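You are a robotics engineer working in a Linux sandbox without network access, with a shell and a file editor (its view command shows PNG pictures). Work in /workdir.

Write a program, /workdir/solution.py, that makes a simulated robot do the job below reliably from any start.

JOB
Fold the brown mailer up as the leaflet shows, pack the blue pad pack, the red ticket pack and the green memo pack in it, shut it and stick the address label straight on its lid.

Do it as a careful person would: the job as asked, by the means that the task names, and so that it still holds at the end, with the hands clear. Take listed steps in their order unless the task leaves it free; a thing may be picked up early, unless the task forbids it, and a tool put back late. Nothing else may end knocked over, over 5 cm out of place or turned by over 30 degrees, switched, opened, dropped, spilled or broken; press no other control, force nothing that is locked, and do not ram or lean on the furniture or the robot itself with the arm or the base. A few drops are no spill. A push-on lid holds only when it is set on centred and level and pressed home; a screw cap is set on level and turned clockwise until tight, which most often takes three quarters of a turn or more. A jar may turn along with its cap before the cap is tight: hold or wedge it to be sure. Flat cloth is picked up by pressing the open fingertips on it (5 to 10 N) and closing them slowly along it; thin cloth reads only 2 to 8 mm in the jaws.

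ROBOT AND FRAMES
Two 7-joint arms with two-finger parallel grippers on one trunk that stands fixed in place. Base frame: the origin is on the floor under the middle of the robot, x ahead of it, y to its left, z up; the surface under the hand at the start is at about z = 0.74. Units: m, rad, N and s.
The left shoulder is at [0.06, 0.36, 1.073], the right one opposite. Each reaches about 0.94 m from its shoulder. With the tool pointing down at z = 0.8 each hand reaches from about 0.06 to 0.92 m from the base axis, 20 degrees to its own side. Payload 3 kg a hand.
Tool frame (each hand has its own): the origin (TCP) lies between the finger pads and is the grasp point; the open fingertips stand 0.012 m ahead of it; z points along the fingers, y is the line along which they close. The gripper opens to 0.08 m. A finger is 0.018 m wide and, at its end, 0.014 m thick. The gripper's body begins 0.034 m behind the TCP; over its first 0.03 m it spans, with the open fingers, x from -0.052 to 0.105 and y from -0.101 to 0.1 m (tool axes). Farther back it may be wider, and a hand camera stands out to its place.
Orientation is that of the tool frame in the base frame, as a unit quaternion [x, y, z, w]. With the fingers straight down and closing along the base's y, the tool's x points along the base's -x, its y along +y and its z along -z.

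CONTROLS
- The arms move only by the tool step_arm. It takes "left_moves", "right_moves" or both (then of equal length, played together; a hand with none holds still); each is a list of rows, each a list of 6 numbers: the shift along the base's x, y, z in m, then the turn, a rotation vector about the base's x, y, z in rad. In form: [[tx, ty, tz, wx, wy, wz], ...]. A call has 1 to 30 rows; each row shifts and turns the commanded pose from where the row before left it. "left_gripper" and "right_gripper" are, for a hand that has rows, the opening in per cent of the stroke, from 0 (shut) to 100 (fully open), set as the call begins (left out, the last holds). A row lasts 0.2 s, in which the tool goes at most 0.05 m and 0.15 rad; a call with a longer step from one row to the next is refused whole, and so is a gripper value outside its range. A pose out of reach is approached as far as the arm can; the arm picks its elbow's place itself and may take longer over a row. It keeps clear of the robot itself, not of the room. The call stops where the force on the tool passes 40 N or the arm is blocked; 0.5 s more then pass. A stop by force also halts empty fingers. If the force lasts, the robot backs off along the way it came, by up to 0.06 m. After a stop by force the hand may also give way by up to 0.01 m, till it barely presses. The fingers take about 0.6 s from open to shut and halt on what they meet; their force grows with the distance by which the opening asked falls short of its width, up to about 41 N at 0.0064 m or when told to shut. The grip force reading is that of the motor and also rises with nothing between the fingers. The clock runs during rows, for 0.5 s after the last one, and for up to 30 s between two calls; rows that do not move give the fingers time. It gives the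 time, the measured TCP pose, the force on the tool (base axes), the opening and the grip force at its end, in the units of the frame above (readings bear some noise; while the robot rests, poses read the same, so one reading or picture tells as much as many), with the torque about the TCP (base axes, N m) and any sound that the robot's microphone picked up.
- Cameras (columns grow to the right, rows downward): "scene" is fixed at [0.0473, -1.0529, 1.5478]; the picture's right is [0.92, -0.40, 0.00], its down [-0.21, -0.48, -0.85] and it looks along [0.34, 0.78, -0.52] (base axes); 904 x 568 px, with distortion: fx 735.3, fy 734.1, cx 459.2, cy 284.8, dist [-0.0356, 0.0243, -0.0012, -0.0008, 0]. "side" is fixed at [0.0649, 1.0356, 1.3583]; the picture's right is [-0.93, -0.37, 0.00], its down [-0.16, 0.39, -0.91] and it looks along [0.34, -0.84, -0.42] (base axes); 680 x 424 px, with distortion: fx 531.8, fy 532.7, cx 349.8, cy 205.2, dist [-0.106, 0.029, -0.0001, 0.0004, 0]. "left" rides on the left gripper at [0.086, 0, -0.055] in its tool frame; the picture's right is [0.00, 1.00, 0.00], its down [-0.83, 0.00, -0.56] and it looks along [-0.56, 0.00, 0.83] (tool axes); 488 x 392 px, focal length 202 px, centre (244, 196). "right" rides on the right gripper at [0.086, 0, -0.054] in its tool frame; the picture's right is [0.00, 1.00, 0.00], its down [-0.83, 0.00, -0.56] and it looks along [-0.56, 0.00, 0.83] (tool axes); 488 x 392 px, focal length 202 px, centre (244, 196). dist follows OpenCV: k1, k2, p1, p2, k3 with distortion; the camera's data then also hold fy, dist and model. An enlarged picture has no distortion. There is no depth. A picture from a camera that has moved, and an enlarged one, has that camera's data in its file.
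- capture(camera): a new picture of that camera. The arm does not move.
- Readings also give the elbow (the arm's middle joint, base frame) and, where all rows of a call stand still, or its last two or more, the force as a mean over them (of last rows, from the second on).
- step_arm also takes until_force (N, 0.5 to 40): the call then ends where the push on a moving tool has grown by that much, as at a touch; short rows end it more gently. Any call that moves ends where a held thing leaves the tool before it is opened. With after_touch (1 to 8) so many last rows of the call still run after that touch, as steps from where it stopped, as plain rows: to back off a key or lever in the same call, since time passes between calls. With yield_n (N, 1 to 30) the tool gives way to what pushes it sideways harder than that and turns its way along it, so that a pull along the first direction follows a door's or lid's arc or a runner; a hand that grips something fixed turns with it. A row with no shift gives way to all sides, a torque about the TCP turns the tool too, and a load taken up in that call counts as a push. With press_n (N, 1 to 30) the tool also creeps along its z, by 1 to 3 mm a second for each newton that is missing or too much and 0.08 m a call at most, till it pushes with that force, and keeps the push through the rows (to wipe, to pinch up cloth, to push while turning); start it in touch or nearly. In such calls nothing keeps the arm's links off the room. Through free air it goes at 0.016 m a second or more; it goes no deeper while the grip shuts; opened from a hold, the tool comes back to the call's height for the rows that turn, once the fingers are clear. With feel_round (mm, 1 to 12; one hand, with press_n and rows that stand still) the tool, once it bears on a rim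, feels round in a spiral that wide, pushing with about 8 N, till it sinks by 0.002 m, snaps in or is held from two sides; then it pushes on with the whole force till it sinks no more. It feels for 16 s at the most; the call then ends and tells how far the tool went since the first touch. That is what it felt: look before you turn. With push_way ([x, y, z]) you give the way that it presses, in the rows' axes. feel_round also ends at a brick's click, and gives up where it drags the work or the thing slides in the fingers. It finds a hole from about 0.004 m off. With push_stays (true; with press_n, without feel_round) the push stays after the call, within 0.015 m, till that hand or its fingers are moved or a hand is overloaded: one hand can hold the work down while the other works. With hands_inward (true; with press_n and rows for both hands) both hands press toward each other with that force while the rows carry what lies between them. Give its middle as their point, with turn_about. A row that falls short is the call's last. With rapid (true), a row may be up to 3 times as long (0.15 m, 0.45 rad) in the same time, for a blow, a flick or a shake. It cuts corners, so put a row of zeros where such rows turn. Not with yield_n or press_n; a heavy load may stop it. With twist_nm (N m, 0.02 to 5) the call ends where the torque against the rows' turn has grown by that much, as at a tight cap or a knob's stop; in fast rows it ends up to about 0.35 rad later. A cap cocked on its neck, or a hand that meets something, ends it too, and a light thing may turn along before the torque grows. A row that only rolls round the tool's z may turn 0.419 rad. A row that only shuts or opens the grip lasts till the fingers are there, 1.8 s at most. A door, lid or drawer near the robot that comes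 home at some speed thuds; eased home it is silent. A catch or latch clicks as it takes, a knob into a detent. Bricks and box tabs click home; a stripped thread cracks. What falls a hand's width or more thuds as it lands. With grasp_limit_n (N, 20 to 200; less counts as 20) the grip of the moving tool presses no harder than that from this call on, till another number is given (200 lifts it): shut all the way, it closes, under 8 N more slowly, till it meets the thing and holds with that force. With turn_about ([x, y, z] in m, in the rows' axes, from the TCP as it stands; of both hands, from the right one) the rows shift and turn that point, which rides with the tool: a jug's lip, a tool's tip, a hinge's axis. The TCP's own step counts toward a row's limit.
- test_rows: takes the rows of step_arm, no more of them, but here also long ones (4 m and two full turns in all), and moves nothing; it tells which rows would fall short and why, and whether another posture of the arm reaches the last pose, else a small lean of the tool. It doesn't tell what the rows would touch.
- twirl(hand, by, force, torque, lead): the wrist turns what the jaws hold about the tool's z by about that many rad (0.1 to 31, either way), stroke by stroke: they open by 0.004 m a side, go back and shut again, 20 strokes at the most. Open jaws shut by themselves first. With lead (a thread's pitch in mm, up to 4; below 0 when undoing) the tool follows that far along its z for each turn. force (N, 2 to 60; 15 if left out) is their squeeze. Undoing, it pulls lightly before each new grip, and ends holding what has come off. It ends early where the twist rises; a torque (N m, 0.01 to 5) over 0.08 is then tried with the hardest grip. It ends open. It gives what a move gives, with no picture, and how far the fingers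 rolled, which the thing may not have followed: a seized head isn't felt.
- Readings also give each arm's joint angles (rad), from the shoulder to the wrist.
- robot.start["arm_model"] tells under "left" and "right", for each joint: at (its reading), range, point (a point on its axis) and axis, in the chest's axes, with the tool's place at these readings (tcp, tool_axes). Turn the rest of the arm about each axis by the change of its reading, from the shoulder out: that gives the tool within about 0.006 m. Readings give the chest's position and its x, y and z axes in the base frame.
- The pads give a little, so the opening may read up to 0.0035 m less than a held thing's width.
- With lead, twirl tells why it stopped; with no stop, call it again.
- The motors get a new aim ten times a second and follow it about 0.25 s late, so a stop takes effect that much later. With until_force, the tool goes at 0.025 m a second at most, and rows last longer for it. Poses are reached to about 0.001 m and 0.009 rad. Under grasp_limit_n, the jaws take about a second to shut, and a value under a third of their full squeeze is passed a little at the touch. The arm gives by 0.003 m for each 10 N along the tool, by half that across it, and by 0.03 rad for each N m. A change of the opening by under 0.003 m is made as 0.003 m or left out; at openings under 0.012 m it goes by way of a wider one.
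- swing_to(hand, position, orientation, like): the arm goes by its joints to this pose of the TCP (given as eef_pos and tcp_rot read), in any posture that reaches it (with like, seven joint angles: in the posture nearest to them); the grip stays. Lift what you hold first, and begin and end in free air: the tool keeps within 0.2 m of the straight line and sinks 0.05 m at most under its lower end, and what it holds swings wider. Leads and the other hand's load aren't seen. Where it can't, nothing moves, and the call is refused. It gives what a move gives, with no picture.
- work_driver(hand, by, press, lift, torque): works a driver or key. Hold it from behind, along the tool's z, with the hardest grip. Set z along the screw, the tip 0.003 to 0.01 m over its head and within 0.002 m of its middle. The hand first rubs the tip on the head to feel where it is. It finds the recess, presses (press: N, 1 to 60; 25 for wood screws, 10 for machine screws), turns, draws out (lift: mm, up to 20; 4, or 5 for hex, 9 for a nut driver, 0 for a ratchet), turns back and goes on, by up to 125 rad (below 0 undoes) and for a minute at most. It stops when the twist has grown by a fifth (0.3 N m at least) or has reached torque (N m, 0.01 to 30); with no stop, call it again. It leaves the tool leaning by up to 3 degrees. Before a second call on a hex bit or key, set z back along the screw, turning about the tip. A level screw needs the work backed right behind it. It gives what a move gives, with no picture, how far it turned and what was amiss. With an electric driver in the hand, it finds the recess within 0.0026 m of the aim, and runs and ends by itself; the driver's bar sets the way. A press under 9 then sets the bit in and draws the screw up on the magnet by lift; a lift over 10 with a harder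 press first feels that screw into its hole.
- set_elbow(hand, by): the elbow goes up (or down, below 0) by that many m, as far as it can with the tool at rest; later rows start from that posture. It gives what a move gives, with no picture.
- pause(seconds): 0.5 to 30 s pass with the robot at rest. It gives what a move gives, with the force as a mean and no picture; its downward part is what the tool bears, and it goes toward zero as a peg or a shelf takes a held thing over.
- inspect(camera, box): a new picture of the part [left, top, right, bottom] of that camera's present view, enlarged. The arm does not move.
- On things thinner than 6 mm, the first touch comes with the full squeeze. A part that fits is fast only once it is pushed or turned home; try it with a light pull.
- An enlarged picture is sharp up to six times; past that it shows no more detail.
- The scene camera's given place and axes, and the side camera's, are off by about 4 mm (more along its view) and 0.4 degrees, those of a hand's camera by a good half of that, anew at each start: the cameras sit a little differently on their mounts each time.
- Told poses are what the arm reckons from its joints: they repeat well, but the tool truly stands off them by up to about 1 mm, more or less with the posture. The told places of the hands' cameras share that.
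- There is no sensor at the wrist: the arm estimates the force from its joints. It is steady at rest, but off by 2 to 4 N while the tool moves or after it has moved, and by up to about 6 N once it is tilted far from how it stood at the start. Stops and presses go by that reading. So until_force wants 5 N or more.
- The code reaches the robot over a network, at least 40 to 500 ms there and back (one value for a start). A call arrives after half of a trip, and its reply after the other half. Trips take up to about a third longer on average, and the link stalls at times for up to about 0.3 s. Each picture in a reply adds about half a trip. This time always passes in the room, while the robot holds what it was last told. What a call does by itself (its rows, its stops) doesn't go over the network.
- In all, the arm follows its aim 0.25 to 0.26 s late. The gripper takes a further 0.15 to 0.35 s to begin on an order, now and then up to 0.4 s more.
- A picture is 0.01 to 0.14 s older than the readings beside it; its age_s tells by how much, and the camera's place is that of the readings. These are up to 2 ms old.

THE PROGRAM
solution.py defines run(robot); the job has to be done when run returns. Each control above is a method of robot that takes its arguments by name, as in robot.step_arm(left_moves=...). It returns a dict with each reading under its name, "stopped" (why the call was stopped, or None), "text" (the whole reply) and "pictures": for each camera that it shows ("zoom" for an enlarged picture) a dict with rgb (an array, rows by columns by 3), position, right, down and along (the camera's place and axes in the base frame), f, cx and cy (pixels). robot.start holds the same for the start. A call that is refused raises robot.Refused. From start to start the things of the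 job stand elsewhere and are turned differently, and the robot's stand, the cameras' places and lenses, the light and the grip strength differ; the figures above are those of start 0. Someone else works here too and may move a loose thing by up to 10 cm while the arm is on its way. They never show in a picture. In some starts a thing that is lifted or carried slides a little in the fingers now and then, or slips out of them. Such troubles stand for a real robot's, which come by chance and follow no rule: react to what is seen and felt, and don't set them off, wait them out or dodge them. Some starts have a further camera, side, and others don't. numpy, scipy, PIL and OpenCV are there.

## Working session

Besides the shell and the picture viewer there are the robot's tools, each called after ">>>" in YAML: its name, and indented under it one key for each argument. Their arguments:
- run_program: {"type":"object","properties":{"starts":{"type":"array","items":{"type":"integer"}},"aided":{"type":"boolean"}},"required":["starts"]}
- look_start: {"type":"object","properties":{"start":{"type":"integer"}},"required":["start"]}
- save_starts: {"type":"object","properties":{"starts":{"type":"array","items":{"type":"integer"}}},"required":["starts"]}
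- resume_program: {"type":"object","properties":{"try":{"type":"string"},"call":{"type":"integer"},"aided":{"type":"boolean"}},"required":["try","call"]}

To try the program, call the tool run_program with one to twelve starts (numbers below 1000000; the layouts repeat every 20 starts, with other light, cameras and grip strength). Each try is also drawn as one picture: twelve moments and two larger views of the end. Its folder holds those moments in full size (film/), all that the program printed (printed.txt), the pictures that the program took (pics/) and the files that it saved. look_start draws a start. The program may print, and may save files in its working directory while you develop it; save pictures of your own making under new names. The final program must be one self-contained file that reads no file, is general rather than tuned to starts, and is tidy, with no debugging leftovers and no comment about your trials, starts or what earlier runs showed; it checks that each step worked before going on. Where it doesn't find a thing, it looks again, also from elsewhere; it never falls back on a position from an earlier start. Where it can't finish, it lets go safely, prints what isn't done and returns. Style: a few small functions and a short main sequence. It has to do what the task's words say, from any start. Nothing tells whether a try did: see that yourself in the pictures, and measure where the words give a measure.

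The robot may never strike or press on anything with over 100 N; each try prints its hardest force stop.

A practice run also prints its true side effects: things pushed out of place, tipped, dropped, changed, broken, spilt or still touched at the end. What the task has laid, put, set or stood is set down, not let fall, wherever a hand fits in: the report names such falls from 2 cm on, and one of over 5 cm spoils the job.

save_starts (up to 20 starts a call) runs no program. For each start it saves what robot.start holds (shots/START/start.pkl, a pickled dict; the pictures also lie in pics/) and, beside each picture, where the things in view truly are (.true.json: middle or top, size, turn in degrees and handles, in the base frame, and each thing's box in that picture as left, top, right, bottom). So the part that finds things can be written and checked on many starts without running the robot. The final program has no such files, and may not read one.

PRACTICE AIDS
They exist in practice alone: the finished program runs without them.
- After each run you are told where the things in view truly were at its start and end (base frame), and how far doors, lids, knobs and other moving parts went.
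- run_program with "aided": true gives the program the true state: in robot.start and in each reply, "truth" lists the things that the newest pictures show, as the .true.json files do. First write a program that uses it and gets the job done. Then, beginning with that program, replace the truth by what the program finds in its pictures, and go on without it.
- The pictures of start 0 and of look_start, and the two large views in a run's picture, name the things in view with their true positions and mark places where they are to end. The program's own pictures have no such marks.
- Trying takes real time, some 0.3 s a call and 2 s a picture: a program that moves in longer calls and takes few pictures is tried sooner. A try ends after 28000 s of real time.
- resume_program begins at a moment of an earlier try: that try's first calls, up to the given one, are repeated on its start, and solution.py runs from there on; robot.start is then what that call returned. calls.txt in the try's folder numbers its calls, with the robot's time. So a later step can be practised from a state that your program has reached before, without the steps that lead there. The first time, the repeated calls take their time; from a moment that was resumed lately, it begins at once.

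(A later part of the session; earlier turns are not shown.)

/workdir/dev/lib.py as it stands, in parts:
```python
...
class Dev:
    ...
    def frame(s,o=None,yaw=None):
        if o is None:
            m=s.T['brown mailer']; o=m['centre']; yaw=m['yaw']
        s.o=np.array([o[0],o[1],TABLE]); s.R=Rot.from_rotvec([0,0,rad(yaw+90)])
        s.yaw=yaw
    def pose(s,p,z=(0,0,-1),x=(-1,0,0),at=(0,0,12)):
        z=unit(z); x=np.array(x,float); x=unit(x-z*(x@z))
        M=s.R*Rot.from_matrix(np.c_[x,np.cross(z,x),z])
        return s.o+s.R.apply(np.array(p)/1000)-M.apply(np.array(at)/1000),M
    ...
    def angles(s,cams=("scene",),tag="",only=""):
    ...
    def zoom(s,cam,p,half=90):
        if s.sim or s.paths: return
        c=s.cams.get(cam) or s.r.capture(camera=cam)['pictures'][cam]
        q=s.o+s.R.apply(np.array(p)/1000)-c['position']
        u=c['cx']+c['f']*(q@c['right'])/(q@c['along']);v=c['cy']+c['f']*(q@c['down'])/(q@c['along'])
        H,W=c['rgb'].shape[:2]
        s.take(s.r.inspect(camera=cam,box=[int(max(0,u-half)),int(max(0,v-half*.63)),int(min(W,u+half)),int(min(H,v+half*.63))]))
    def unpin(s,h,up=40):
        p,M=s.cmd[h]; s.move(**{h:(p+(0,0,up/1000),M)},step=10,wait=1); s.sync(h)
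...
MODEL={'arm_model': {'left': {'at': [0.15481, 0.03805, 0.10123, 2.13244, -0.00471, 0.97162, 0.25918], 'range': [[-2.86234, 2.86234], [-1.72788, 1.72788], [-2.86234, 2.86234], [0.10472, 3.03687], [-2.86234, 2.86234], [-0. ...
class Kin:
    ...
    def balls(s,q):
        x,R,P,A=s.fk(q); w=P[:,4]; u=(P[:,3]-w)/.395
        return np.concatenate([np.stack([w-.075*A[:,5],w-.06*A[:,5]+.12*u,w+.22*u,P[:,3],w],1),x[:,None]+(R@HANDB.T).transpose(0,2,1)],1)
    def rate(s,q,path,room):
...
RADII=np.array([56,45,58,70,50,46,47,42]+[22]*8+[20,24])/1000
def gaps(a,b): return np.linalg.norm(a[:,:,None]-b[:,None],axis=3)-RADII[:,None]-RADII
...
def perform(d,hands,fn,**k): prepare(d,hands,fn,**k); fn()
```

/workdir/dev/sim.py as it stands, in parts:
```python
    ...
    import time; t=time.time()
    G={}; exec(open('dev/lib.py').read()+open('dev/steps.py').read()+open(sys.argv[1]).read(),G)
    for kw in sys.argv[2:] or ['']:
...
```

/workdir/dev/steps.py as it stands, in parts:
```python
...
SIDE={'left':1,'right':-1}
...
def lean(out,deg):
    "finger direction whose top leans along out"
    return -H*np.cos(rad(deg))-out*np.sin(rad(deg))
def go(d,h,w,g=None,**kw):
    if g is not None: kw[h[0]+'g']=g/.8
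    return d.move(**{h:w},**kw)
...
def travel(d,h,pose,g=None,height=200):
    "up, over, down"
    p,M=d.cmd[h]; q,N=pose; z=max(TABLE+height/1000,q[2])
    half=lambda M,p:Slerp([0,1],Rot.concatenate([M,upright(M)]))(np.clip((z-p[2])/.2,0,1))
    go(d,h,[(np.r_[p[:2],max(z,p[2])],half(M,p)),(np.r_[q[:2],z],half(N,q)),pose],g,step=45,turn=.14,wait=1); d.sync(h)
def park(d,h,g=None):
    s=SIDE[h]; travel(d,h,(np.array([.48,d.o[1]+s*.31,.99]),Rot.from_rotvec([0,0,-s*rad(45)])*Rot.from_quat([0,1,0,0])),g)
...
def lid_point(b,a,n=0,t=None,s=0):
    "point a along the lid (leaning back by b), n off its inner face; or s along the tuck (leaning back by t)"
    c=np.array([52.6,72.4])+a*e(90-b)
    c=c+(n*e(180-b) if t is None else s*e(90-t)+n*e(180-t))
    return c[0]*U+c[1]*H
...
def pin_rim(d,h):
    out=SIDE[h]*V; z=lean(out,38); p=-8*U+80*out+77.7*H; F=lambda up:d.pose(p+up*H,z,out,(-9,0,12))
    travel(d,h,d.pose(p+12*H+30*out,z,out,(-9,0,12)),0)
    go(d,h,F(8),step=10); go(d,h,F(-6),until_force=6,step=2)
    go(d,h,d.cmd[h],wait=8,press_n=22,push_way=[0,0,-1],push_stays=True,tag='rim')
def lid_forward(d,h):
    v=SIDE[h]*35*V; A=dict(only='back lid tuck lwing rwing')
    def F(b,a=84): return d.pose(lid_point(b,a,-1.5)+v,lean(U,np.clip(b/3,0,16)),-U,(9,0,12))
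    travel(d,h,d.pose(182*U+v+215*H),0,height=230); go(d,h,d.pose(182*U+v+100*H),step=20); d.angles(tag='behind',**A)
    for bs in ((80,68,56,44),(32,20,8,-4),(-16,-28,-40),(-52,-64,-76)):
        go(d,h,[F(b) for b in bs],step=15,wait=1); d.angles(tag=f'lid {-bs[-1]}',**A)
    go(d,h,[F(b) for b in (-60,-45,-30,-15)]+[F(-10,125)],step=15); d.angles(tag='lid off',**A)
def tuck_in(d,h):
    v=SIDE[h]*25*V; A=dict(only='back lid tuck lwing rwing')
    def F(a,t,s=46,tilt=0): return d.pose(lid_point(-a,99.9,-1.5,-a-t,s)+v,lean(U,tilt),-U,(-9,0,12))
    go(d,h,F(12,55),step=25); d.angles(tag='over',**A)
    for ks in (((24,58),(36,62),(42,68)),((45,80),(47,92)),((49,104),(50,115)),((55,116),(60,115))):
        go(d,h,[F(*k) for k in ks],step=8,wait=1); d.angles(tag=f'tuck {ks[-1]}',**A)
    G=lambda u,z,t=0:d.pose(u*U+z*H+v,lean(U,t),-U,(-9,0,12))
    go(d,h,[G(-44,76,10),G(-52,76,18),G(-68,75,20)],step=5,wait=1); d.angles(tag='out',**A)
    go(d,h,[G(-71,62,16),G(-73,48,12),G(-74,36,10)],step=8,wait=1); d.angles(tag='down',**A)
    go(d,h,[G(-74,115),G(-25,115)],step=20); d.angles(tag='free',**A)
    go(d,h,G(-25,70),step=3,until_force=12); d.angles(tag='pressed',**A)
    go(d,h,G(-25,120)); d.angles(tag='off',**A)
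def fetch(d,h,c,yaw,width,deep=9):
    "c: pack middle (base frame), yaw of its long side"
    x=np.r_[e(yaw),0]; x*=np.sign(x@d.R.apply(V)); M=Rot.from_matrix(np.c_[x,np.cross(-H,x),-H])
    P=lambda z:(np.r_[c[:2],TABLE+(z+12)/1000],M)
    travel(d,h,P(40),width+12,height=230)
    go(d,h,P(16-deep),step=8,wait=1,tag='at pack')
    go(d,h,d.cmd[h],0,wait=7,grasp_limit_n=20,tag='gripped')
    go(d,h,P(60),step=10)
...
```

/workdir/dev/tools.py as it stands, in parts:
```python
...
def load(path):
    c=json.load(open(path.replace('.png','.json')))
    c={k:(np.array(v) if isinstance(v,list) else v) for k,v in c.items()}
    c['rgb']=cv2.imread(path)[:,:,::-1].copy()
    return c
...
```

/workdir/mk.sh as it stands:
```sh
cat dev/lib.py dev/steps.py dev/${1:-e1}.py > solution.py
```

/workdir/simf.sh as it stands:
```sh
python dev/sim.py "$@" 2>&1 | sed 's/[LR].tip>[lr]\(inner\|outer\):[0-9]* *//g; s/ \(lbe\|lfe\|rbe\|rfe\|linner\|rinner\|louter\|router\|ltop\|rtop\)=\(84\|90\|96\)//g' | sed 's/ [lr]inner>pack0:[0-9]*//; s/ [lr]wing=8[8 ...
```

View /workdir/runs/049_start18/film.png

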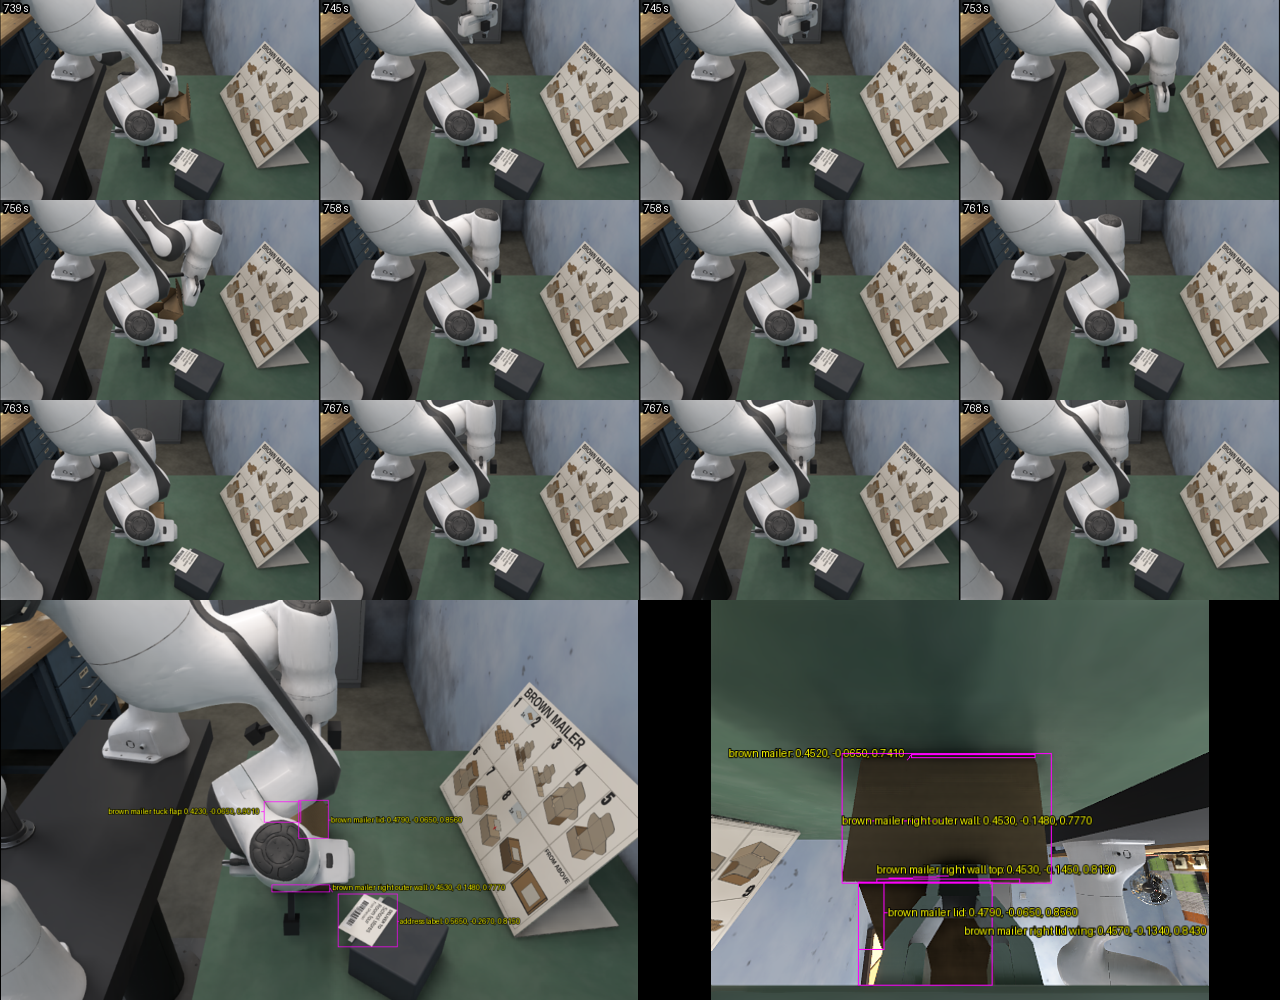

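```bash
cd /workdir && cat > dev/e5.py <<'EOF'
def run(robot):
    d=Dev(robot); d.frame((.453,-.065),-90)
    B={h:d.kin[h].balls(np.array([d.last[h+'_joint angles']])) for h in SIDE}
    for h in SIDE: print(h,list(d.last[h+'_joint angles'])); print(((B[h][0,:8]-d.o)*1000).round().tolist())
    G=gaps(B['left'],B['right'])[0]*1000
    for k in np.argsort(G.ravel())[:6]: print(np.unravel_index(k,G.shape),G.ravel()[k].round())
    for v in ((-1,0,0),(0,-1,0),(0,0,1),(0,0,-1),(1,0,0)):
        r=robot.test_rows(left_moves=[list(np.r_[np.array(v)*.01,0,0,0])]*12)
        import re; print(v,re.findall(r'row \d+: [^;)]*',r['text'])[:1])
EOF
sh mk.sh e5
```

```text
(no output)
```

>>> resume_program:
  try: "049_start18"
  call: 403
  aided: true

```text
start 18: the program ran to its end; ended at 769 s after 7 calls; force stops 0; side effects: mailer right side is still touched; mailer right roll is still touched; blue pad pack was let fall 2 cm into its place; picture: runs/050_start18/film.png
truly, at the start (base frame, m): brown mailer middle [0.395, -0.028, 0.741], turned -95.0 degrees; blue pad pack middle [0.601, 0.227, 0.748], turned -161.0 degrees; brown mailer inside top [0.399, -0.029, 0.743], turned -95.0 degrees; red ticket pack middle [0.578, 0.139, 0.748], turned 178.0 degrees; green memo pack middle [0.365, 0.236, 0.748], turned -151.0 degrees; address label middle [0.562, -0.269, 0.816], turned -122.0 degrees; label feeder middle [0.606, -0.298, 0.777], turned -122.0 degrees; brown mailer right lid wing middle [0.558, -0.14, 0.741], turned to 0.0 degrees (shut 90.0, open 0.0); brown mailer right back ear middle [0.472, -0.138, 0.741], turned to 0.0 degrees (shut 90.0, open 0.0); brown mailer tuck flap middle [0.648, -0.049, 0.741], turned to -0.0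 degrees (shut 90.0, open 0.0); brown mailer lid middle [0.567, -0.043, 0.741], turned to -0.0 degrees (shut 90.0, open 0.0); brown mailer left inner wall middle [0.411, 0.167, 0.741], turned to -0.0 degrees (shut 90.0, open 0.0); brown mailer back wall middle [0.482, -0.036, 0.741], turned to -0.0 degrees (shut 90.0, open 0.0); brown mailer left wall top middle [0.408, 0.129, 0.741], turned to -0.0 degrees (shut 90.0, open 0.0); brown mailer right wall top middle [0.382, -0.186, 0.741], turned to -0.0 degrees (shut 90.0, open 0.0); brown mailer right outer wall middle [0.385, -0.147, 0.741], turned to -0.0 degrees (shut 90.0, open 0.0)
truly, at the end (base frame, m): brown mailer middle [0.452, -0.065, 0.741], turned -90.0 degrees; blue pad pack middle [0.453, -0.065, 0.751], turned -90.0 degrees; red ticket pack middle [0.452, -0.067, 0.767], turned 90.0 degrees; green memo pack middle [0.452, -0.067, 0.783], turned -90.0 degrees; address label middle [0.565, -0.267, 0.815], turned -124.0 degrees; brown mailer right wall top middle [0.453, -0.145, 0.813], turned to 84.2 degrees (shut 90.0, open 0.0); brown mailer right lid wing middle [0.457, -0.134, 0.843], turned to 96.7 degrees (shut 90.0, open 0.0); brown mailer right outer wall middle [0.453, -0.148, 0.777], turned to 90.3 degrees (shut 90.0, open 0.0); brown mailer right inner wall middle [0.453, -0.141, 0.778], turned to 95.2 degrees (shut 90.0, open 0.0); brown mailer right front ear middle [0.423, -0.145, 0.776], turned to 90.3 degrees (shut 90.0, open 0.0); brown mailer right back ear middle [0.481, -0.145, 0.775], turned to 90.4 degrees (shut 90.0, open 0.0); brown mailer tuck flap middle [0.423, -0.065, 0.901], turned to 59.9 degrees (shut 90.0, open 0.0); brown mailer lid middle [0.479, -0.065, 0.856],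 turned to 27.6 degrees (shut 90.0, open 0.0); brown mailer front wall middle [0.401, -0.065, 0.777], turned to 89.4 degrees (shut 90.0, open 0.0); brown mailer left lid wing middle [0.456, 0.005, 0.843], turned to 94.9 degrees (shut 90.0, open 0.0); brown mailer back wall middle [0.503, -0.065, 0.777], turned to 90.9 degrees (shut 90.0, open 0.0)
truly, parts that move: brown mailer right lid wing turns from 90 (shut) to 0 (open) degrees: 0 at the start, 0 to 96.7 on the way, 96.7 at the end; brown mailer right back ear turns from 90 (shut) to 0 (open) degrees: 0 at the start, 0 to 90.4 on the way, 90.4 at the end; brown mailer tuck flap turns from 90 (shut) to 0 (open) degrees: -0 at the start, -0 to 59.9 on the way, 59.9 at the end; brown mailer lid turns from 90 (shut) to 0 (open) degrees: -0 at the start, -57.4 to 75.2 on the way, 27.6 at the end; brown mailer left inner wall turns from 90 (shut) to 0 (open) degrees: -0 at the start, -0 to 97 on the way, 97 at the end; brown mailer back wall turns from 90 (shut) to 0 (open) degrees: -0 at the start, -0 to 91 on the way, 90.9 at the end; brown mailer left wall top turns from 90 (shut) to 0 (open) degrees: -0 at the start, -0 to 82.4 on the way, 82.4 at the end; brown mailer right wall top turns from 90 (shut) to 0 (open) degrees: -0 at the start, -0 to 84.2 on the way, 84.2 at the end
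left [0.873, 0.262, -0.145, 2.068, 0.045, 0.82, 0.707]
[[-75.0, 33.0, 413.0], [-142.0, 111.0, 475.0], [-168.0, 213.0, 527.0], [-281.0, 310.0, 617.0], [-26.0, 91.0, 414.0], [41.0, 33.0, 456.0], [41.0, 34.0, 391.0], [41.0, 34.0, 341.0]]
right [0.098, 0.25, 0.262, 2.56, 1.438, 0.569, -2.571]
[[-118.0, -199.0, 260.0], [-162.0, -221.0, 367.0], [-158.0, -218.0, 472.0], [-241.0, -258.0, 620.0], [-55.0, -167.0, 286.0], [-7.0, -252.0, 273.0], [-7.0, -211.0, 223.0], [-7.0, -180.0, 183.0]]
(np.int64(8), np.int64(4)) 80.0
(np.int64(9), np.int64(4)) 82.0
(np.int64(9), np.int64(17)) 94.0
(np.int64(9), np.int64(7)) 97.0
(np.int64(9), np.int64(6)) 105.0
(np.int64(9), np.int64(10)) 112.0
(-1, 0, 0) []
(0, -1, 0) ['row 2: the arm would meet the other arm']
(0, 0, 1) []
(0, 0, -1) []
(1, 0, 0) []
```

```bash
cd /workdir && cat > dev/over.py <<'EOF'
import sys,json,glob,cv2
exec(open('dev/lib.py').read())
f=sorted(glob.glob('runs/049_start18/pics/*scene.png'))[-1]; c=json.load(open(f[:-4]+'.json')); print(c.keys())
im=cv2.resize(cv2.imread(f),None,fx=1.6,fy=1.6)
Q={'left':[0.873, 0.262, -0.145, 2.068, 0.045, 0.82, 0.707],'right':[0.098, 0.25, 0.262, 2.56, 1.438, 0.569, -2.571]}
for h in Q:
    B=Kin(MODEL,h).balls(np.array([Q[h]]))[0]
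    for k,(b,r) in enumerate(zip(B,RADII)):
        q=b-c['position']; z=q@c['along']; u=c['cx']+c['f']*(q@c['right'])/z; v=c['cy']+c['f']*(q@c['down'])/z
        cv2.circle(im,(int(u*1.6),int(v*1.6)),int(1.6*c['f']*r/z),(0,0,255) if h=='left' else (0,255,0),1)
        cv2.putText(im,str(k),(int(u*1.6),int(v*1.6)),0,.5,(255,0,0))
cv2.imwrite('pics/t.png',im[:,:1000])
EOF
python dev/over.py
```

```text
dict_keys(['position', 'right', 'down', 'along', 'f', 'cx', 'cy', 'fy', 'dist', 'model', 'age_s'])
```

View /workdir/pics/t.png

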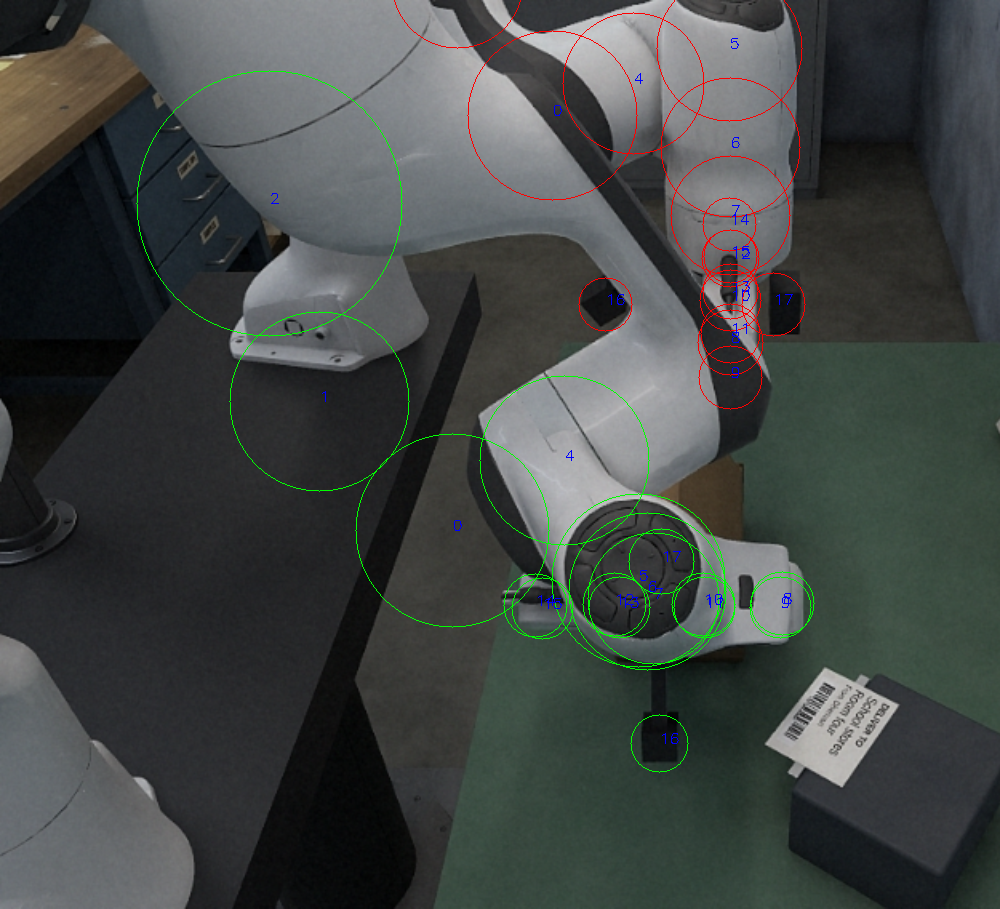

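```bash
cd /workdir; sed -i 's/w-.075\*A\[:,5\],w-.06\*A\[:,5\]+.12\*u/w-.075*s.s*A[:,5],w-.06*s.s*A[:,5]+.12*u/' dev/lib.py && grep -n "075\*s.s" dev/lib.py | cut -c1-80; cat > dev/e5.py <<'EOF'
def run(robot):
    d=Dev(robot); d.frame((.453,-.065),-90)
    d.unpin('right'); park(d,'right')
    perform(d,'right',lambda:pin_rim(d,'right'),holder=True)
    perform(d,'left',lambda:(lid_forward(d,'left'),tuck_in(d,'left'),park(d,'left')))
    d.unpin('right'); park(d,'right'); d.angles(tag='end',cams=('scene','right','left'))
EOF
sh mk.sh e5
```

```text
144:        return np.concatenate([np.stack([w-.075*s.s*A[:,5],w-.06*s.s*A[:,5]+
```

>>> resume_program:
  try: "047_start18"
  call: 388
  aided: true

```text
start 18: the program ran to its end; ended at 818 s after 48 calls; force stops 0; side effects: blue pad pack was let fall 2 cm into its place; picture: runs/051_start18/film.png
truly, at the start (base frame, m): brown mailer middle [0.395, -0.028, 0.741], turned -95.0 degrees; blue pad pack middle [0.601, 0.227, 0.748], turned -161.0 degrees; brown mailer inside top [0.399, -0.029, 0.743], turned -95.0 degrees; red ticket pack middle [0.578, 0.139, 0.748], turned 178.0 degrees; green memo pack middle [0.365, 0.236, 0.748], turned -151.0 degrees; address label middle [0.562, -0.269, 0.816], turned -122.0 degrees; label feeder middle [0.606, -0.298, 0.777], turned -122.0 degrees; brown mailer right lid wing middle [0.558, -0.14, 0.741], turned to 0.0 degrees (shut 90.0, open 0.0); brown mailer right back ear middle [0.472, -0.138, 0.741], turned to 0.0 degrees (shut 90.0, open 0.0); brown mailer tuck flap middle [0.648, -0.049, 0.741], turned to -0.0 degrees (shut 90.0, open 0.0); brown mailer lid middle [0.567, -0.043, 0.741], turned to -0.0 degrees (shut 90.0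, open 0.0); brown mailer left inner wall middle [0.411, 0.167, 0.741], turned to -0.0 degrees (shut 90.0, open 0.0); brown mailer back wall middle [0.482, -0.036, 0.741], turned to -0.0 degrees (shut 90.0, open 0.0); brown mailer left wall top middle [0.408, 0.129, 0.741], turned to -0.0 degrees (shut 90.0, open 0.0); brown mailer right wall top middle [0.382, -0.186, 0.741], turned to -0.0 degrees (shut 90.0, open 0.0); brown mailer right outer wall middle [0.385, -0.147, 0.741], turned to -0.0 degrees (shut 90.0, open 0.0)
truly, at the end (base frame, m): brown mailer middle [0.459, -0.063, 0.741], turned -94.0 degrees; green memo pack middle [0.458, -0.066, 0.783], turned -94.0 degrees; address label middle [0.565, -0.267, 0.815], turned -124.0 degrees; label feeder middle [0.609, -0.296, 0.777], turned -124.0 degrees; brown mailer left lid wing middle [0.471, 0.006, 0.846], turned to 94.9 degrees (shut 90.0, open 0.0); brown mailer right lid wing middle [0.462, -0.133, 0.846], turned to 96.7 degrees (shut 90.0, open 0.0); brown mailer left wall top middle [0.464, 0.017, 0.813], turned to 82.4 degrees (shut 90.0, open 0.0); brown mailer right wall top middle [0.454, -0.143, 0.813], turned to 84.3 degrees (shut 90.0, open 0.0); brown mailer left outer wall middle [0.464, 0.02, 0.777], turned to 89.6 degrees (shut 90.0, open 0.0); brown mailer right outer wall middle [0.453, -0.147, 0.777], turned to 89.6 degrees (shut 90.0, open 0.0); brown mailer left inner wall middle [0.464, 0.013, 0.779], turned to 97.0 degrees (shut 90.0, open 0.0); brown mailer left front ear middle [0.435, 0.019, 0.776], turned to 89.5 degrees (shut 90.0, open 0.0); brown mailer right inner wall middle [0.454, -0.14, 0.779], turned to 95.1 degrees (shut 90.0, open 0.0); brown mailer tuck flap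 middle [0.437, -0.062, 0.901], turned to 67.8 degrees (shut 90.0, open 0.0); brown mailer right front ear middle [0.425, -0.141, 0.776], turned to 89.6 degrees (shut 90.0, open 0.0); brown mailer lid middle [0.49, -0.065, 0.858], turned to 26.0 degrees (shut 90.0, open 0.0)
truly, parts that move: brown mailer right lid wing turns from 90 (shut) to 0 (open) degrees: 0 at the start, 0 to 96.7 on the way, 96.7 at the end; brown mailer right back ear turns from 90 (shut) to 0 (open) degrees: 0 at the start, 0 to 90.4 on the way, 89.8 at the end; brown mailer tuck flap turns from 90 (shut) to 0 (open) degrees: -0 at the start, -0 to 114.7 on the way, 67.8 at the end; brown mailer lid turns from 90 (shut) to 0 (open) degrees: -0 at the start, -57.4 to 79.7 on the way, 26 at the end; brown mailer left inner wall turns from 90 (shut) to 0 (open) degrees: -0 at the start, -0 to 97 on the way, 97 at the end; brown mailer back wall turns from 90 (shut) to 0 (open) degrees: -0 at the start, -0 to 91 on the way, 89.3 at the end; brown mailer left wall top turns from 90 (shut) to 0 (open) degrees: -0 at the start, -0 to 82.4 on the way, 82.4 at the end; brown mailer right wall top turns from 90 (shut) to 0 (open) degrees: -0 at the start, -0 to 84.3 on the way, 84.3 at the end
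  plan right 3333444444555566899994 18 [1.04 1.22 1.09]
[762.4] rim: R tip[ -8.2 -87.7  70.4] err[ 0.5  0.1 -0.5] 0.7d F[-1.9  0.6 21.9] w0.0
  plan left .189999999999999972989 stay [1.65 1.26 1.18]
 behind @0,0,1,0d t0 back=89 lwing=95 lid=-57 rwing=97 tuck=59 | 
 lid -44 @0,0,1,0d t0 back=90 lwing=95 lid=-39 rwing=97 tuck=60 | 
 lid 4 @0,0,1,0d t0 back=91 lwing=95 rwing=97 tuck=60 | 
 lid 40 @0,0,1,0d t0 lwing=95 lid=38 rwing=97 tuck=60 | 
 lid 76 @0,0,1,0d t0 lwing=95 lid=74 rwing=97 tuck=60 | 
 lid off @0,0,1,0d t0 back=91 lwing=95 lid=27 rwing=97 tuck=60 | 
 over @0,0,1,0d t0 back=91 lwing=95 lid=27 rwing=97 tuck=60 | 
 tuck (42, 68) @0,0,1,0d t0 lwing=95 lid=41 rwing=97 tuck=68 | 
 tuck (47, 92) @0,0,1,0d t0 lwing=95 lid=49 rwing=97 tuck=89 | 
 tuck (50, 115) @0,0,1,0d t0 lwing=95 lid=43 rwing=97 tuck=115 | 
 tuck (60, 115) @0,0,1,0d t0 lwing=95 lid=52 rwing=97 tuck=115 | 
 out @0,0,1,0d t0 lwing=95 lid=59 rwing=97 tuck=85 | 
 down @0,0,1,0d t0 lwing=95 lid=80 rwing=97 tuck=72 | 
 free @0,0,1,0d t0 lwing=95 lid=37 rwing=97 tuck=115 | 
 pressed @6,1,1,-3d t0 lwing=95 lid=64 rwing=97 tuck=111 | 
 off @6,1,1,-4d t0 lwing=95 lid=34 rwing=97 tuck=106 | 
 end @6,2,1,-4d t0 lfe=90 linner=97 lwing=95 louter=90 ltop=82 lid=26 rbe=90 rfe=90 rinner=95 rwing=97 router=90 rtop=84 tuck=68 |
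```

```bash
cd /workdir; python - <<'EOF'
s=open('dev/steps.py').read()
i=s.index('def tuck_in'); j=s.index('def fetch')
s=s[:i]+'''def tuck_in(d,h):
    out=SIDE[h]*V; A=dict(only='back lid tuck lwing rwing',cams=('scene',h))
    def G(p,w): return d.pose(p+15*out,-H,out,(0,-SIDE[h]*w/2,12))
    def F(a,t,w,s=34): return G(lid_point(-a,99.9,-1.5,-a-t,s),w)
    def R(a,w,r=40): return G(lid_point(-a,r,-1.5)-w*U,w)
    travel(d,h,F(10,50,56),56,height=240); d.angles(tag='over',**A)
    for ks in (((24,58),(36,62),(42,68)),((45,80),(47,92)),((49,104),(52,115)),((56,115),(59,114))):
        go(d,h,[F(*k,56) for k in ks],step=8,wait=1); d.angles(tag=f'tuck {ks[-1]}',**A)
    p,M=d.cmd[h]; go(d,h,(p-d.R.apply(U)*.012,M),80,step=3,wait=3); d.angles(tag='opened',**A)
    for a in (70,80,88,92):
        go(d,h,R(a,80),step=4,wait=1,tag='x'); d.angles(tag=f'lid {a}',**A)
    go(d,h,R(75,80),step=4,wait=1,tag='x'); d.angles(tag='eased',**A)
    go(d,h,G(-40*U+115*H,20),step=20); d.angles(tag='free',**A)
    go(d,h,d.cmd[h],20,wait=4)
    go(d,h,G(-40*U+68*H,20),step=3,until_force=15,tag='x'); d.angles(tag='pressed',**A)
    go(d,h,G(-40*U+120*H,20)); d.angles(tag='off',**A)
'''+s[j:]
open('dev/steps.py','w').write(s)
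EOF
sed -n '388,402p' runs/051_start18/calls.txt | tr '\n' ';'; cat > dev/e5.py <<'EOF'
SIM=dict(formed=True,angles={'tuck flap':60,'lid wing':92,'back wall':85,'lid':27})
def run(robot):
    d=Dev(robot); d.frame()
    pin_rim(d,'right'); d.view=dict(views=((90,0),),centre=(20,0,120),scale=.8)
    tuck_in(d,'left')
EOF
sh simf.sh dev/e5.py
```

```text
388 743.1 s step_arm;389 744.3 s pause;390 744.5 s capture;391 746.5 s step_arm;392 749.7 s step_arm;393 752.9 s swing_to;394 756.2 s step_arm;395 757.7 s step_arm;396 759.9 s step_arm;397 762.4 s step_arm;398 767.5 s step_arm;399 769.4 s step_arm;400 769.6 s capture;401 772.5 s step_arm;402 772.7 s capture;== 
[8.5] rim: R tip[ -8.  -87.6  71. ] err[-0.  -0.5 -0.5] 0.4d F[-0.  -1.7 21.7] w0.0
 over @0,0,2,0d t0 back=85 lwing=92 lid=27 rwing=92 tuck=60 | R.tip>rwalltop:10
 tuck (42, 68) @0,0,2,0d t0 back=86 lwing=92 lid=46 rwing=92 tuck=64 | L.tip>tuckflap:2 R.tip>rwalltop:10
 tuck (47, 92) @0,0,2,0d t0 back=85 lwing=92 lid=53 rwing=92 tuck=83 | L.tip>lid:4 L.tip>tuckflap:4 R.tip>rwalltop:9
 tuck (52, 115) @1,0,2,-1d t0 back=81 lwing=92 lid=65 rwing=92 tuck=90 | L.tip>lid:9 L.tip>tuckflap:6 R.tip>rwalltop:11 lbackear>lwalltop:7 rbackear>rwalltop:7
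 tuck (59, 114) @2,1,2,-1d t0 back=81 lwing=92 lid=77 rwing=92 tuck=78 | L.tip>lid:16 L.tip>tuckflap:8 R.tip>rwalltop:16 front>tuckflap:3 lbackear>lwalltop:8 rbackear>rwalltop:8
 opened @1,1,2,-1d t0 back=88 lwing=92 lid=69 rwing=92 tuck=65 | L.tip>lid:6 L.tip>tuckflap:2 R.tip>rwalltop:16 lbackear>lwalltop:8 rbackear>rwalltop:8
[20.6] x: L tip[-24.7  14.9  88.9] err[-0.3 -0.1  1.4] 0.3d F[-0.8 -0.3  4.1] w79.9
 lid 70 @1,1,2,-1d t0 back=89 lwing=92 lid=70 rwing=92 tuck=60 | L.tip>lid:4 L.tip>tuckflap:0 R.tip>rwalltop:14
[21.5] x: L tip[-26.9  14.9  82.3] err[-0.4 -0.1  1.4] 0.3d F[-1.2 -0.4  4.3] w79.9
 lid 80 @1,1,2,-1d t0 back=89 lwing=92 lid=80 rwing=92 tuck=60 | L.tip>lid:4 R.tip>rwalltop:14
[22.4] x: L tip[-27.8  14.9  77.7] err[-0.5 -0.2  2.4] 0.5d F[-1.6 -0.5  7.2] w79.9
 lid 88 @1,1,2,-1d t0 back=89 lwing=92 lid=86 rwing=92 tuck=54 | L.tip>lid:8 R.tip>rwalltop:14 front>tuckflap:2
[23.1] x: L tip[-28.   14.9  76.6] err[-0.7 -0.1  4.1] 0.8d F[-2.1 -0.4 12.3] w79.8
 lid 92 @1,1,2,-1d t0 back=89 lwing=92 lid=87 rwing=92 tuck=47 | L.tip>lid:13 R.tip>rwalltop:14 front>tuckflap:3
[24.2] x: L tip[-25.8  14.8  84.7] err[-0.1 -0.2  0.5] 0.1d F[-0.4 -0.6  1.6] w80.0
 eased @1,1,2,-1d t0 back=89 lwing=92 lid=77 rwing=92 tuck=47 | L.tip>lid:13 L.tip>tuckflap:2 R.tip>rwalltop:14 front>tuckflap:4
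 free @1,1,2,-1d t0 back=89 lwing=92 lid=60 rwing=92 tuck=47 | L.tip>lid:1 L.tip>tuckflap:1 R.tip>rwalltop:14
[29.6] x: L tip[-31.1  15.   76.9] err[0. 0. 0.] 0.0d F[-1.3 -0.   5. ] w20.1
 pressed @1,1,2,-1d t0 back=83 lwing=92 lid=95 rwing=92 tuck=10 | L.tip>lid:7 L.tip>tuckflap:18 R.tip>rwalltop:14 front>tuckflap:15
 off @1,1,2,-1d t0 back=84 lwing=92 lid=69 rwing=92 tuck=34 | L.tip>tuckflap:5 R.tip>rwalltop:14 front>tuckflap:3
took 7
```

View /workdir/pics/sim.png

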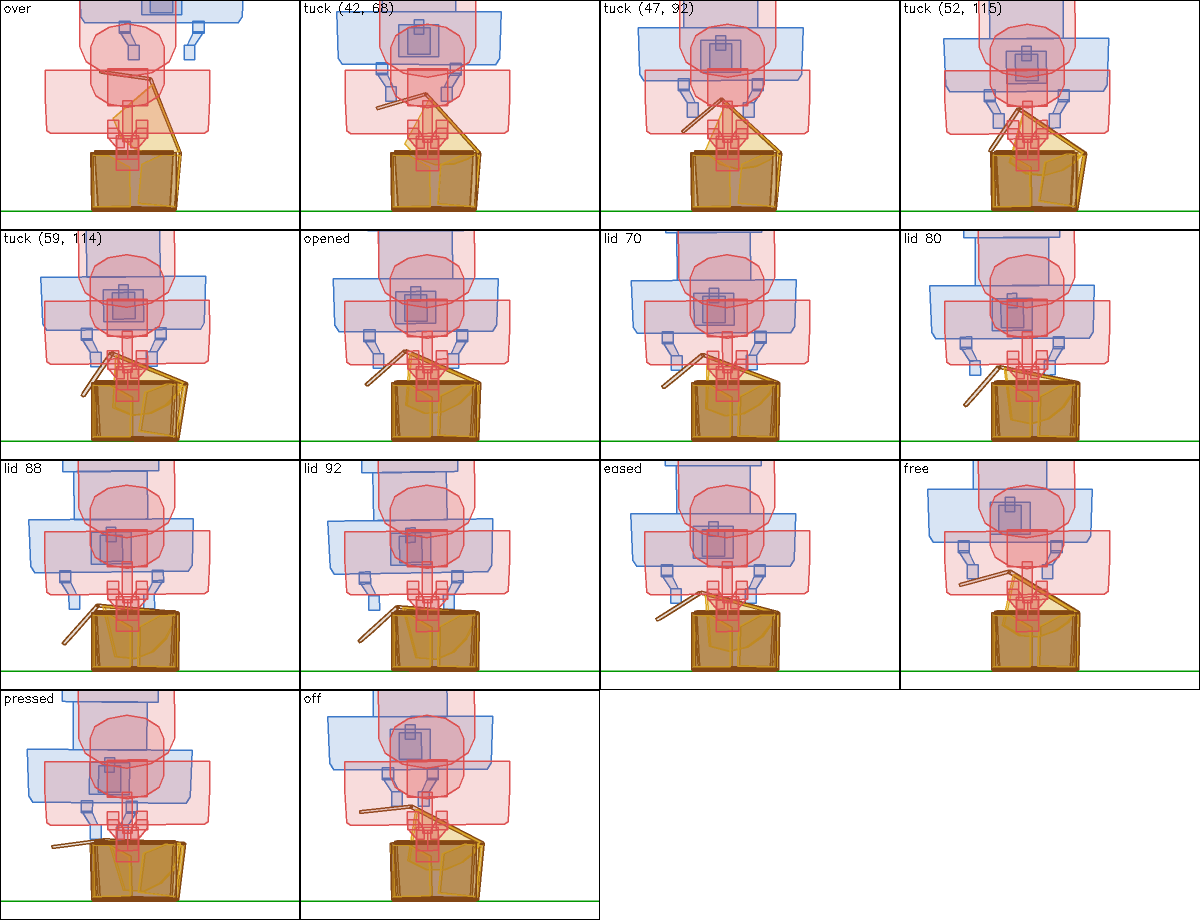

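```bash
cd /workdir && python - <<'EOF'
s=open('dev/steps.py').read()
i=s.index('def tuck_in'); j=s.index('def fetch')
s=s[:i]+'''def tuck_in(d,h):
    out=SIDE[h]*V; A=dict(only='back lid tuck lwing rwing',cams=('scene',h))
    def G(p,y,tilt): return d.pose(p+15*out,lean(-U,tilt),out,(0,SIDE[h]*y,12))
    def F(a,t,tilt,s=43): return G(lid_point(-a,99.9,-1.5,-a-t,s),-TW/2,tilt)
    def R(a,tilt,r=48): return G(lid_point(-a,r,-1.5),40,tilt)
    travel(d,h,F(10,50,0),TW,height=240); d.angles(tag='over',**A)
    for ks in (((24,58,0),(34,62,4),(40,68,8)),((43,80,14),(45,92,18)),((47,104,18),(50,115,18)),((55,116,18),(60,115,18))):
        go(d,h,[F(*k) for k in ks],step=8,wait=1); d.angles(tag=f'tuck {ks[-1]}',**A)
    go(d,h,R(62,10),80,step=6,wait=3); d.angles(tag='opened',**A)
    for a in (70,80,88,92):
        go(d,h,R(a,0),step=4,wait=1,tag='x'); d.angles(tag=f'lid {a}',**A)
    go(d,h,R(75,0),step=4,wait=1,tag='x'); d.angles(tag='eased',**A)
    go(d,h,G(-25*U+115*H,0,0),step=20); d.angles(tag='free',**A)
    go(d,h,d.cmd[h],20,wait=4)
    go(d,h,G(-25*U+68*H,0,0),step=3,until_force=15,tag='x'); d.angles(tag='pressed',**A)
    go(d,h,G(-25*U+120*H,0,0)); d.angles(tag='off',**A)
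TW=58
'''+s[j:]
open('dev/steps.py','w').write(s)
EOF
sh simf.sh dev/e5.py
```

```text
== 
[8.5] rim: R tip[ -8.  -87.6  71. ] err[-0.  -0.5 -0.5] 0.4d F[-0.  -1.7 21.7] w0.0
 over @0,0,2,0d t0 back=85 lwing=92 lid=27 rwing=92 tuck=60 | R.tip>rwalltop:10
 tuck (40, 68, 8) @0,0,2,0d t0 back=85 lwing=92 lid=45 rwing=92 tuck=65 | L.tip>tuckflap:2 R.tip>rwalltop:10
 tuck (45, 92, 18) @0,0,2,0d t0 back=85 lwing=92 lid=49 rwing=92 tuck=87 | L.tip>tuckflap:3 R.tip>rwalltop:10
 tuck (50, 115, 18) @0,0,2,0d t0 back=83 lwing=92 lid=55 rwing=92 tuck=105 | L.tip>tuckflap:3 R.tip>rwalltop:9
 tuck (60, 115, 18) @0,0,2,-0d t0 back=81 lwing=92 lid=70 rwing=92 tuck=99 | L.tip>lid:7 L.tip>tuckflap:3 R.tip>rwalltop:9
 opened @0,0,2,-0d t0 back=87 lwing=92 lid=66 rwing=92 tuck=75 | L.tip>lid:6 L.tip>tuckflap:3 R.tip>rwalltop:9 front>tuckflap:4
[20.6] x: L tip[-32.3  14.8  91.5] err[-0.4 -0.2  1.3] 0.3d F[-1.1 -0.5  3.9] w79.9
 lid 70 @0,0,2,-0d t0 back=88 lwing=92 lid=72 rwing=92 tuck=60 | L.tip>lid:4 L.tip>tuckflap:1 R.tip>rwalltop:9
[21.7] x: L tip[-34.8  14.8  83.8] err[-0.4 -0.2  1.6] 0.3d F[-1.3 -0.6  4.7] w79.9
 lid 80 @0,0,2,-0d t0 back=88 lwing=92 lid=81 rwing=92 tuck=54 | L.tip>lid:6 R.tip>rwalltop:9 front>tuckflap:1
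[22.6] x: L tip[-35.6  14.8  79. ] err[-0.5 -0.2  3.4] 0.7d F[-1.4 -0.6 10.1] w79.9
 lid 88 @0,0,2,-0d t0 back=88 lwing=92 lid=86 rwing=92 tuck=35 | L.tip>lid:12 R.tip>rwalltop:9 front>tuckflap:3
[23.3] x: L tip[-35.8  14.9  76.8] err[-0.6 -0.1  4.6] 0.9d F[-1.8 -0.4 13.8] w79.9
 lid 92 @0,0,2,-0d t0 back=88 lwing=92 lid=88 rwing=92 tuck=24 | L.tip>lid:18 R.tip>rwalltop:9 front>tuckflap:6
[24.6] x: L tip[-33.4  14.9  86.6] err[-0.  -0.1  0.3] 0.0d F[-0.  -0.2  1. ] w80.0
 eased @0,0,2,-0d t0 back=88 lwing=92 lid=78 rwing=92 tuck=37 | L.tip>lid:13 L.tip>tuckflap:1 R.tip>rwalltop:9 front>tuckflap:4
 free @0,0,2,-0d t0 back=88 lwing=92 lid=63 rwing=92 tuck=43 | L.tip>tuckflap:1 R.tip>rwalltop:9
[30.1] x: L tip[-27.2  15.7  75.9] err[0. 0. 0.] 0.0d F[-0.3 -0.1  4.4] w20.1
 pressed @4,2,2,-2d t0 back=81 lwing=92 lid=97 rwing=92 tuck=5 | L.tip>lid:5 L.tip>tuckflap:16 R.tip>rwalltop:16 front>tuckflap:14 lbackear>lwalltop:7 rbackear>rwalltop:7
 off @4,2,2,-2d t0 back=81 lwing=92 lid=71 rwing=92 tuck=34 | L.tip>lid:3 L.tip>tuckflap:1 R.tip>rwalltop:15 front>tuckflap:2 lbackear>lwalltop:6 rbackear>rwalltop:7
took 8
```

View /workdir/pics/sim.png

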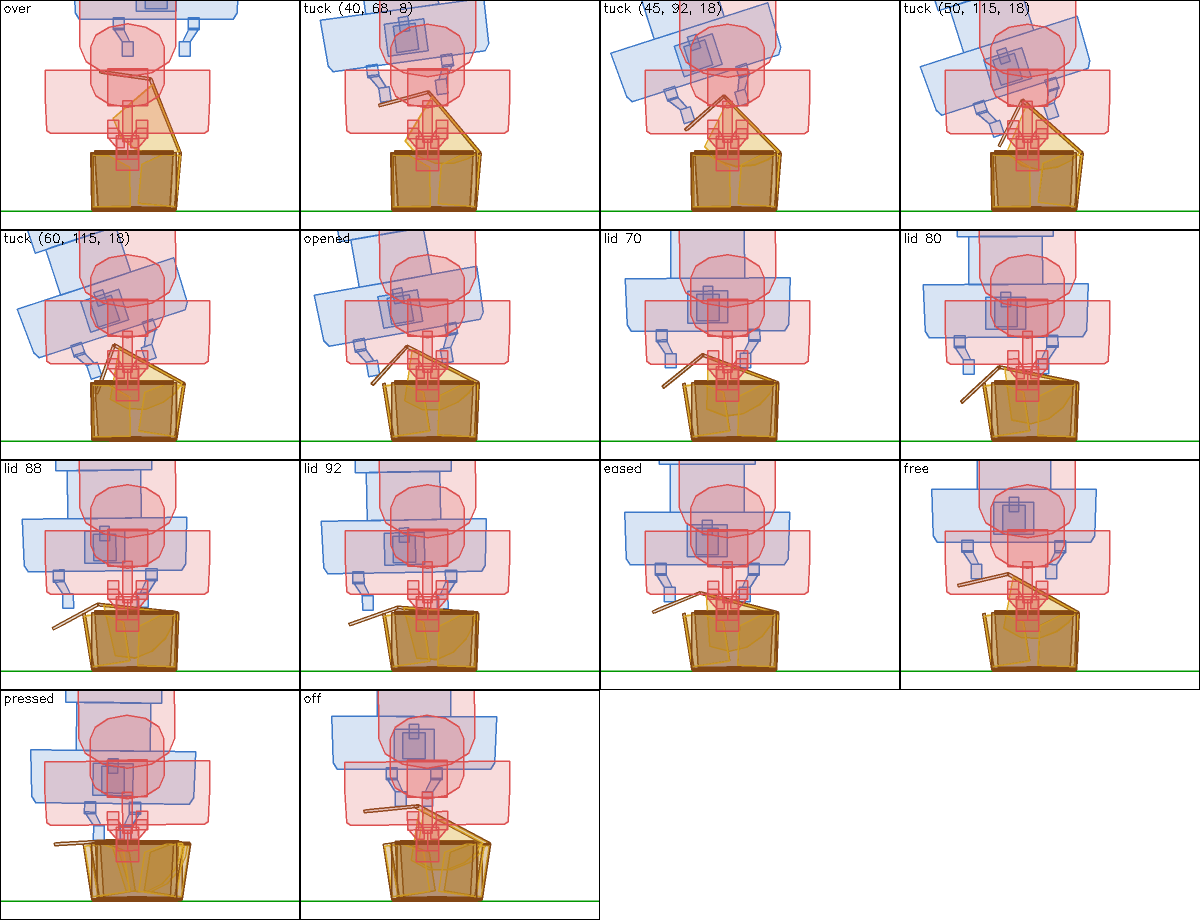

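```bash
cd /workdir && python - <<'EOF'
s=open('dev/steps.py').read()
i=s.index("    go(d,h,R(62,10),80"); j=s.index("    go(d,h,R(75,0)")
s=s[:i]+'''    for u,z,tilt in ((-42,80,12),(-47,80,6),(-54,79,0)):
        go(d,h,G(u*U+z*H,-TW/2,tilt),step=4,turn=.05,wait=1); d.angles(tag=f'down {tilt}',**A)
    go(d,h,G(4*U+79*H,40,0),80,step=6,wait=3); d.angles(tag='opened',**A)
    for z in (75,72):
        go(d,h,G(4*U+z*H,40,0),step=2,wait=2,tag='x'); d.angles(tag=f'lid {z}',**A)
'''+s[j:]
s=s.replace("A=dict(only='back lid tuck lwing rwing',cams=('scene',h))","A=dict(only='front back lid tuck',cams=('scene',h))")
open('dev/steps.py','w').write(s)
EOF
sh simf.sh dev/e5.py | tail -16;  cat > dev/e6.py <<'EOF'
def run(robot):
    d=Dev(robot); d.frame((.453,-.065),-90)
    perform(d,'left',lambda:(lid_forward(d,'left'),park(d,'left')))
    perform(d,'left',lambda:(tuck_in(d,'left'),park(d,'left')))
    d.unpin('right'); park(d,'right'); d.angles(tag='end',cams=('scene','right','left'))
EOF
sh mk.sh e6
```

```text
 tuck (60, 115, 18) @0,0,2,-0d t0 back=81 front=89 lid=70 tuck=99 | L.tip>lid:7 L.tip>tuckflap:3 R.tip>rwalltop:9
 down 12 @0,0,2,-0d t0 back=81 front=83 lid=76 tuck=89 | L.tip>lid:7 L.tip>tuckflap:4 R.tip>rwalltop:9 front>tuckflap:1
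 down 6 @0,0,2,-0d t0 back=81 front=81 lid=83 tuck=87 | L.tip>lid:8 L.tip>tuckflap:4 R.tip>rwalltop:9 front>tuckflap:5
 down 0 @0,0,2,-0d t0 back=85 front=81 lid=88 tuck=88 | L.tip>lid:6 R.tip>rwalltop:9 front>tuckflap:4
 opened @0,0,2,-0d t0 back=87 front=81 lid=87 tuck=90 | L.tip>lid:4 R.tip>rwalltop:9 front>tuckflap:3
[24.1] x: L tip[-36.   14.8  76.1] err[-0.1 -0.2  1.1] 0.2d F[-0.2 -0.6  3.3] w80.0
 lid 75 @0,0,2,-0d t0 back=87 front=81 lid=90 tuck=87 | L.tip>lid:4 R.tip>rwalltop:9 front>tuckflap:3
[25.2] x: L tip[-36.1  14.8  73.3] err[-0.2 -0.2  1.3] 0.4d F[-0.7 -0.6  4.1] w80.0
 lid 72 @0,0,2,-0d t0 back=87 front=81 lid=93 tuck=85 | L.tip>lid:5 R.tip>rwalltop:9 front>tuckflap:2
[26.5] x: L tip[-33.4  15.   86.3] err[-0. -0. -0.] 0.0d F[-0.  0. -0.] w80.0
 eased @0,1,2,-0d t0 back=87 front=81 lid=93 tuck=85 | L.tip>lid:4 R.tip>rwalltop:9 front>tuckflap:1
 free @0,1,2,-0d t0 back=87 front=81 lid=93 tuck=85 | R.tip>rwalltop:9 front>tuckflap:1
[32.0] x: L tip[-25.1  15.   70.8] err[-0.1 -0.   2.8] 0.3d F[-0.4 -0.   8.4] w20.0
 pressed @0,1,2,-0d t0 back=87 front=81 lid=96 tuck=83 | L.tip>lid:8 R.tip>rwalltop:9 front>tuckflap:2
 off @0,1,2,-0d t0 back=87 front=81 lid=96 tuck=83 | L.tip>lid:7 R.tip>rwalltop:8 front>tuckflap:1
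took 8
```

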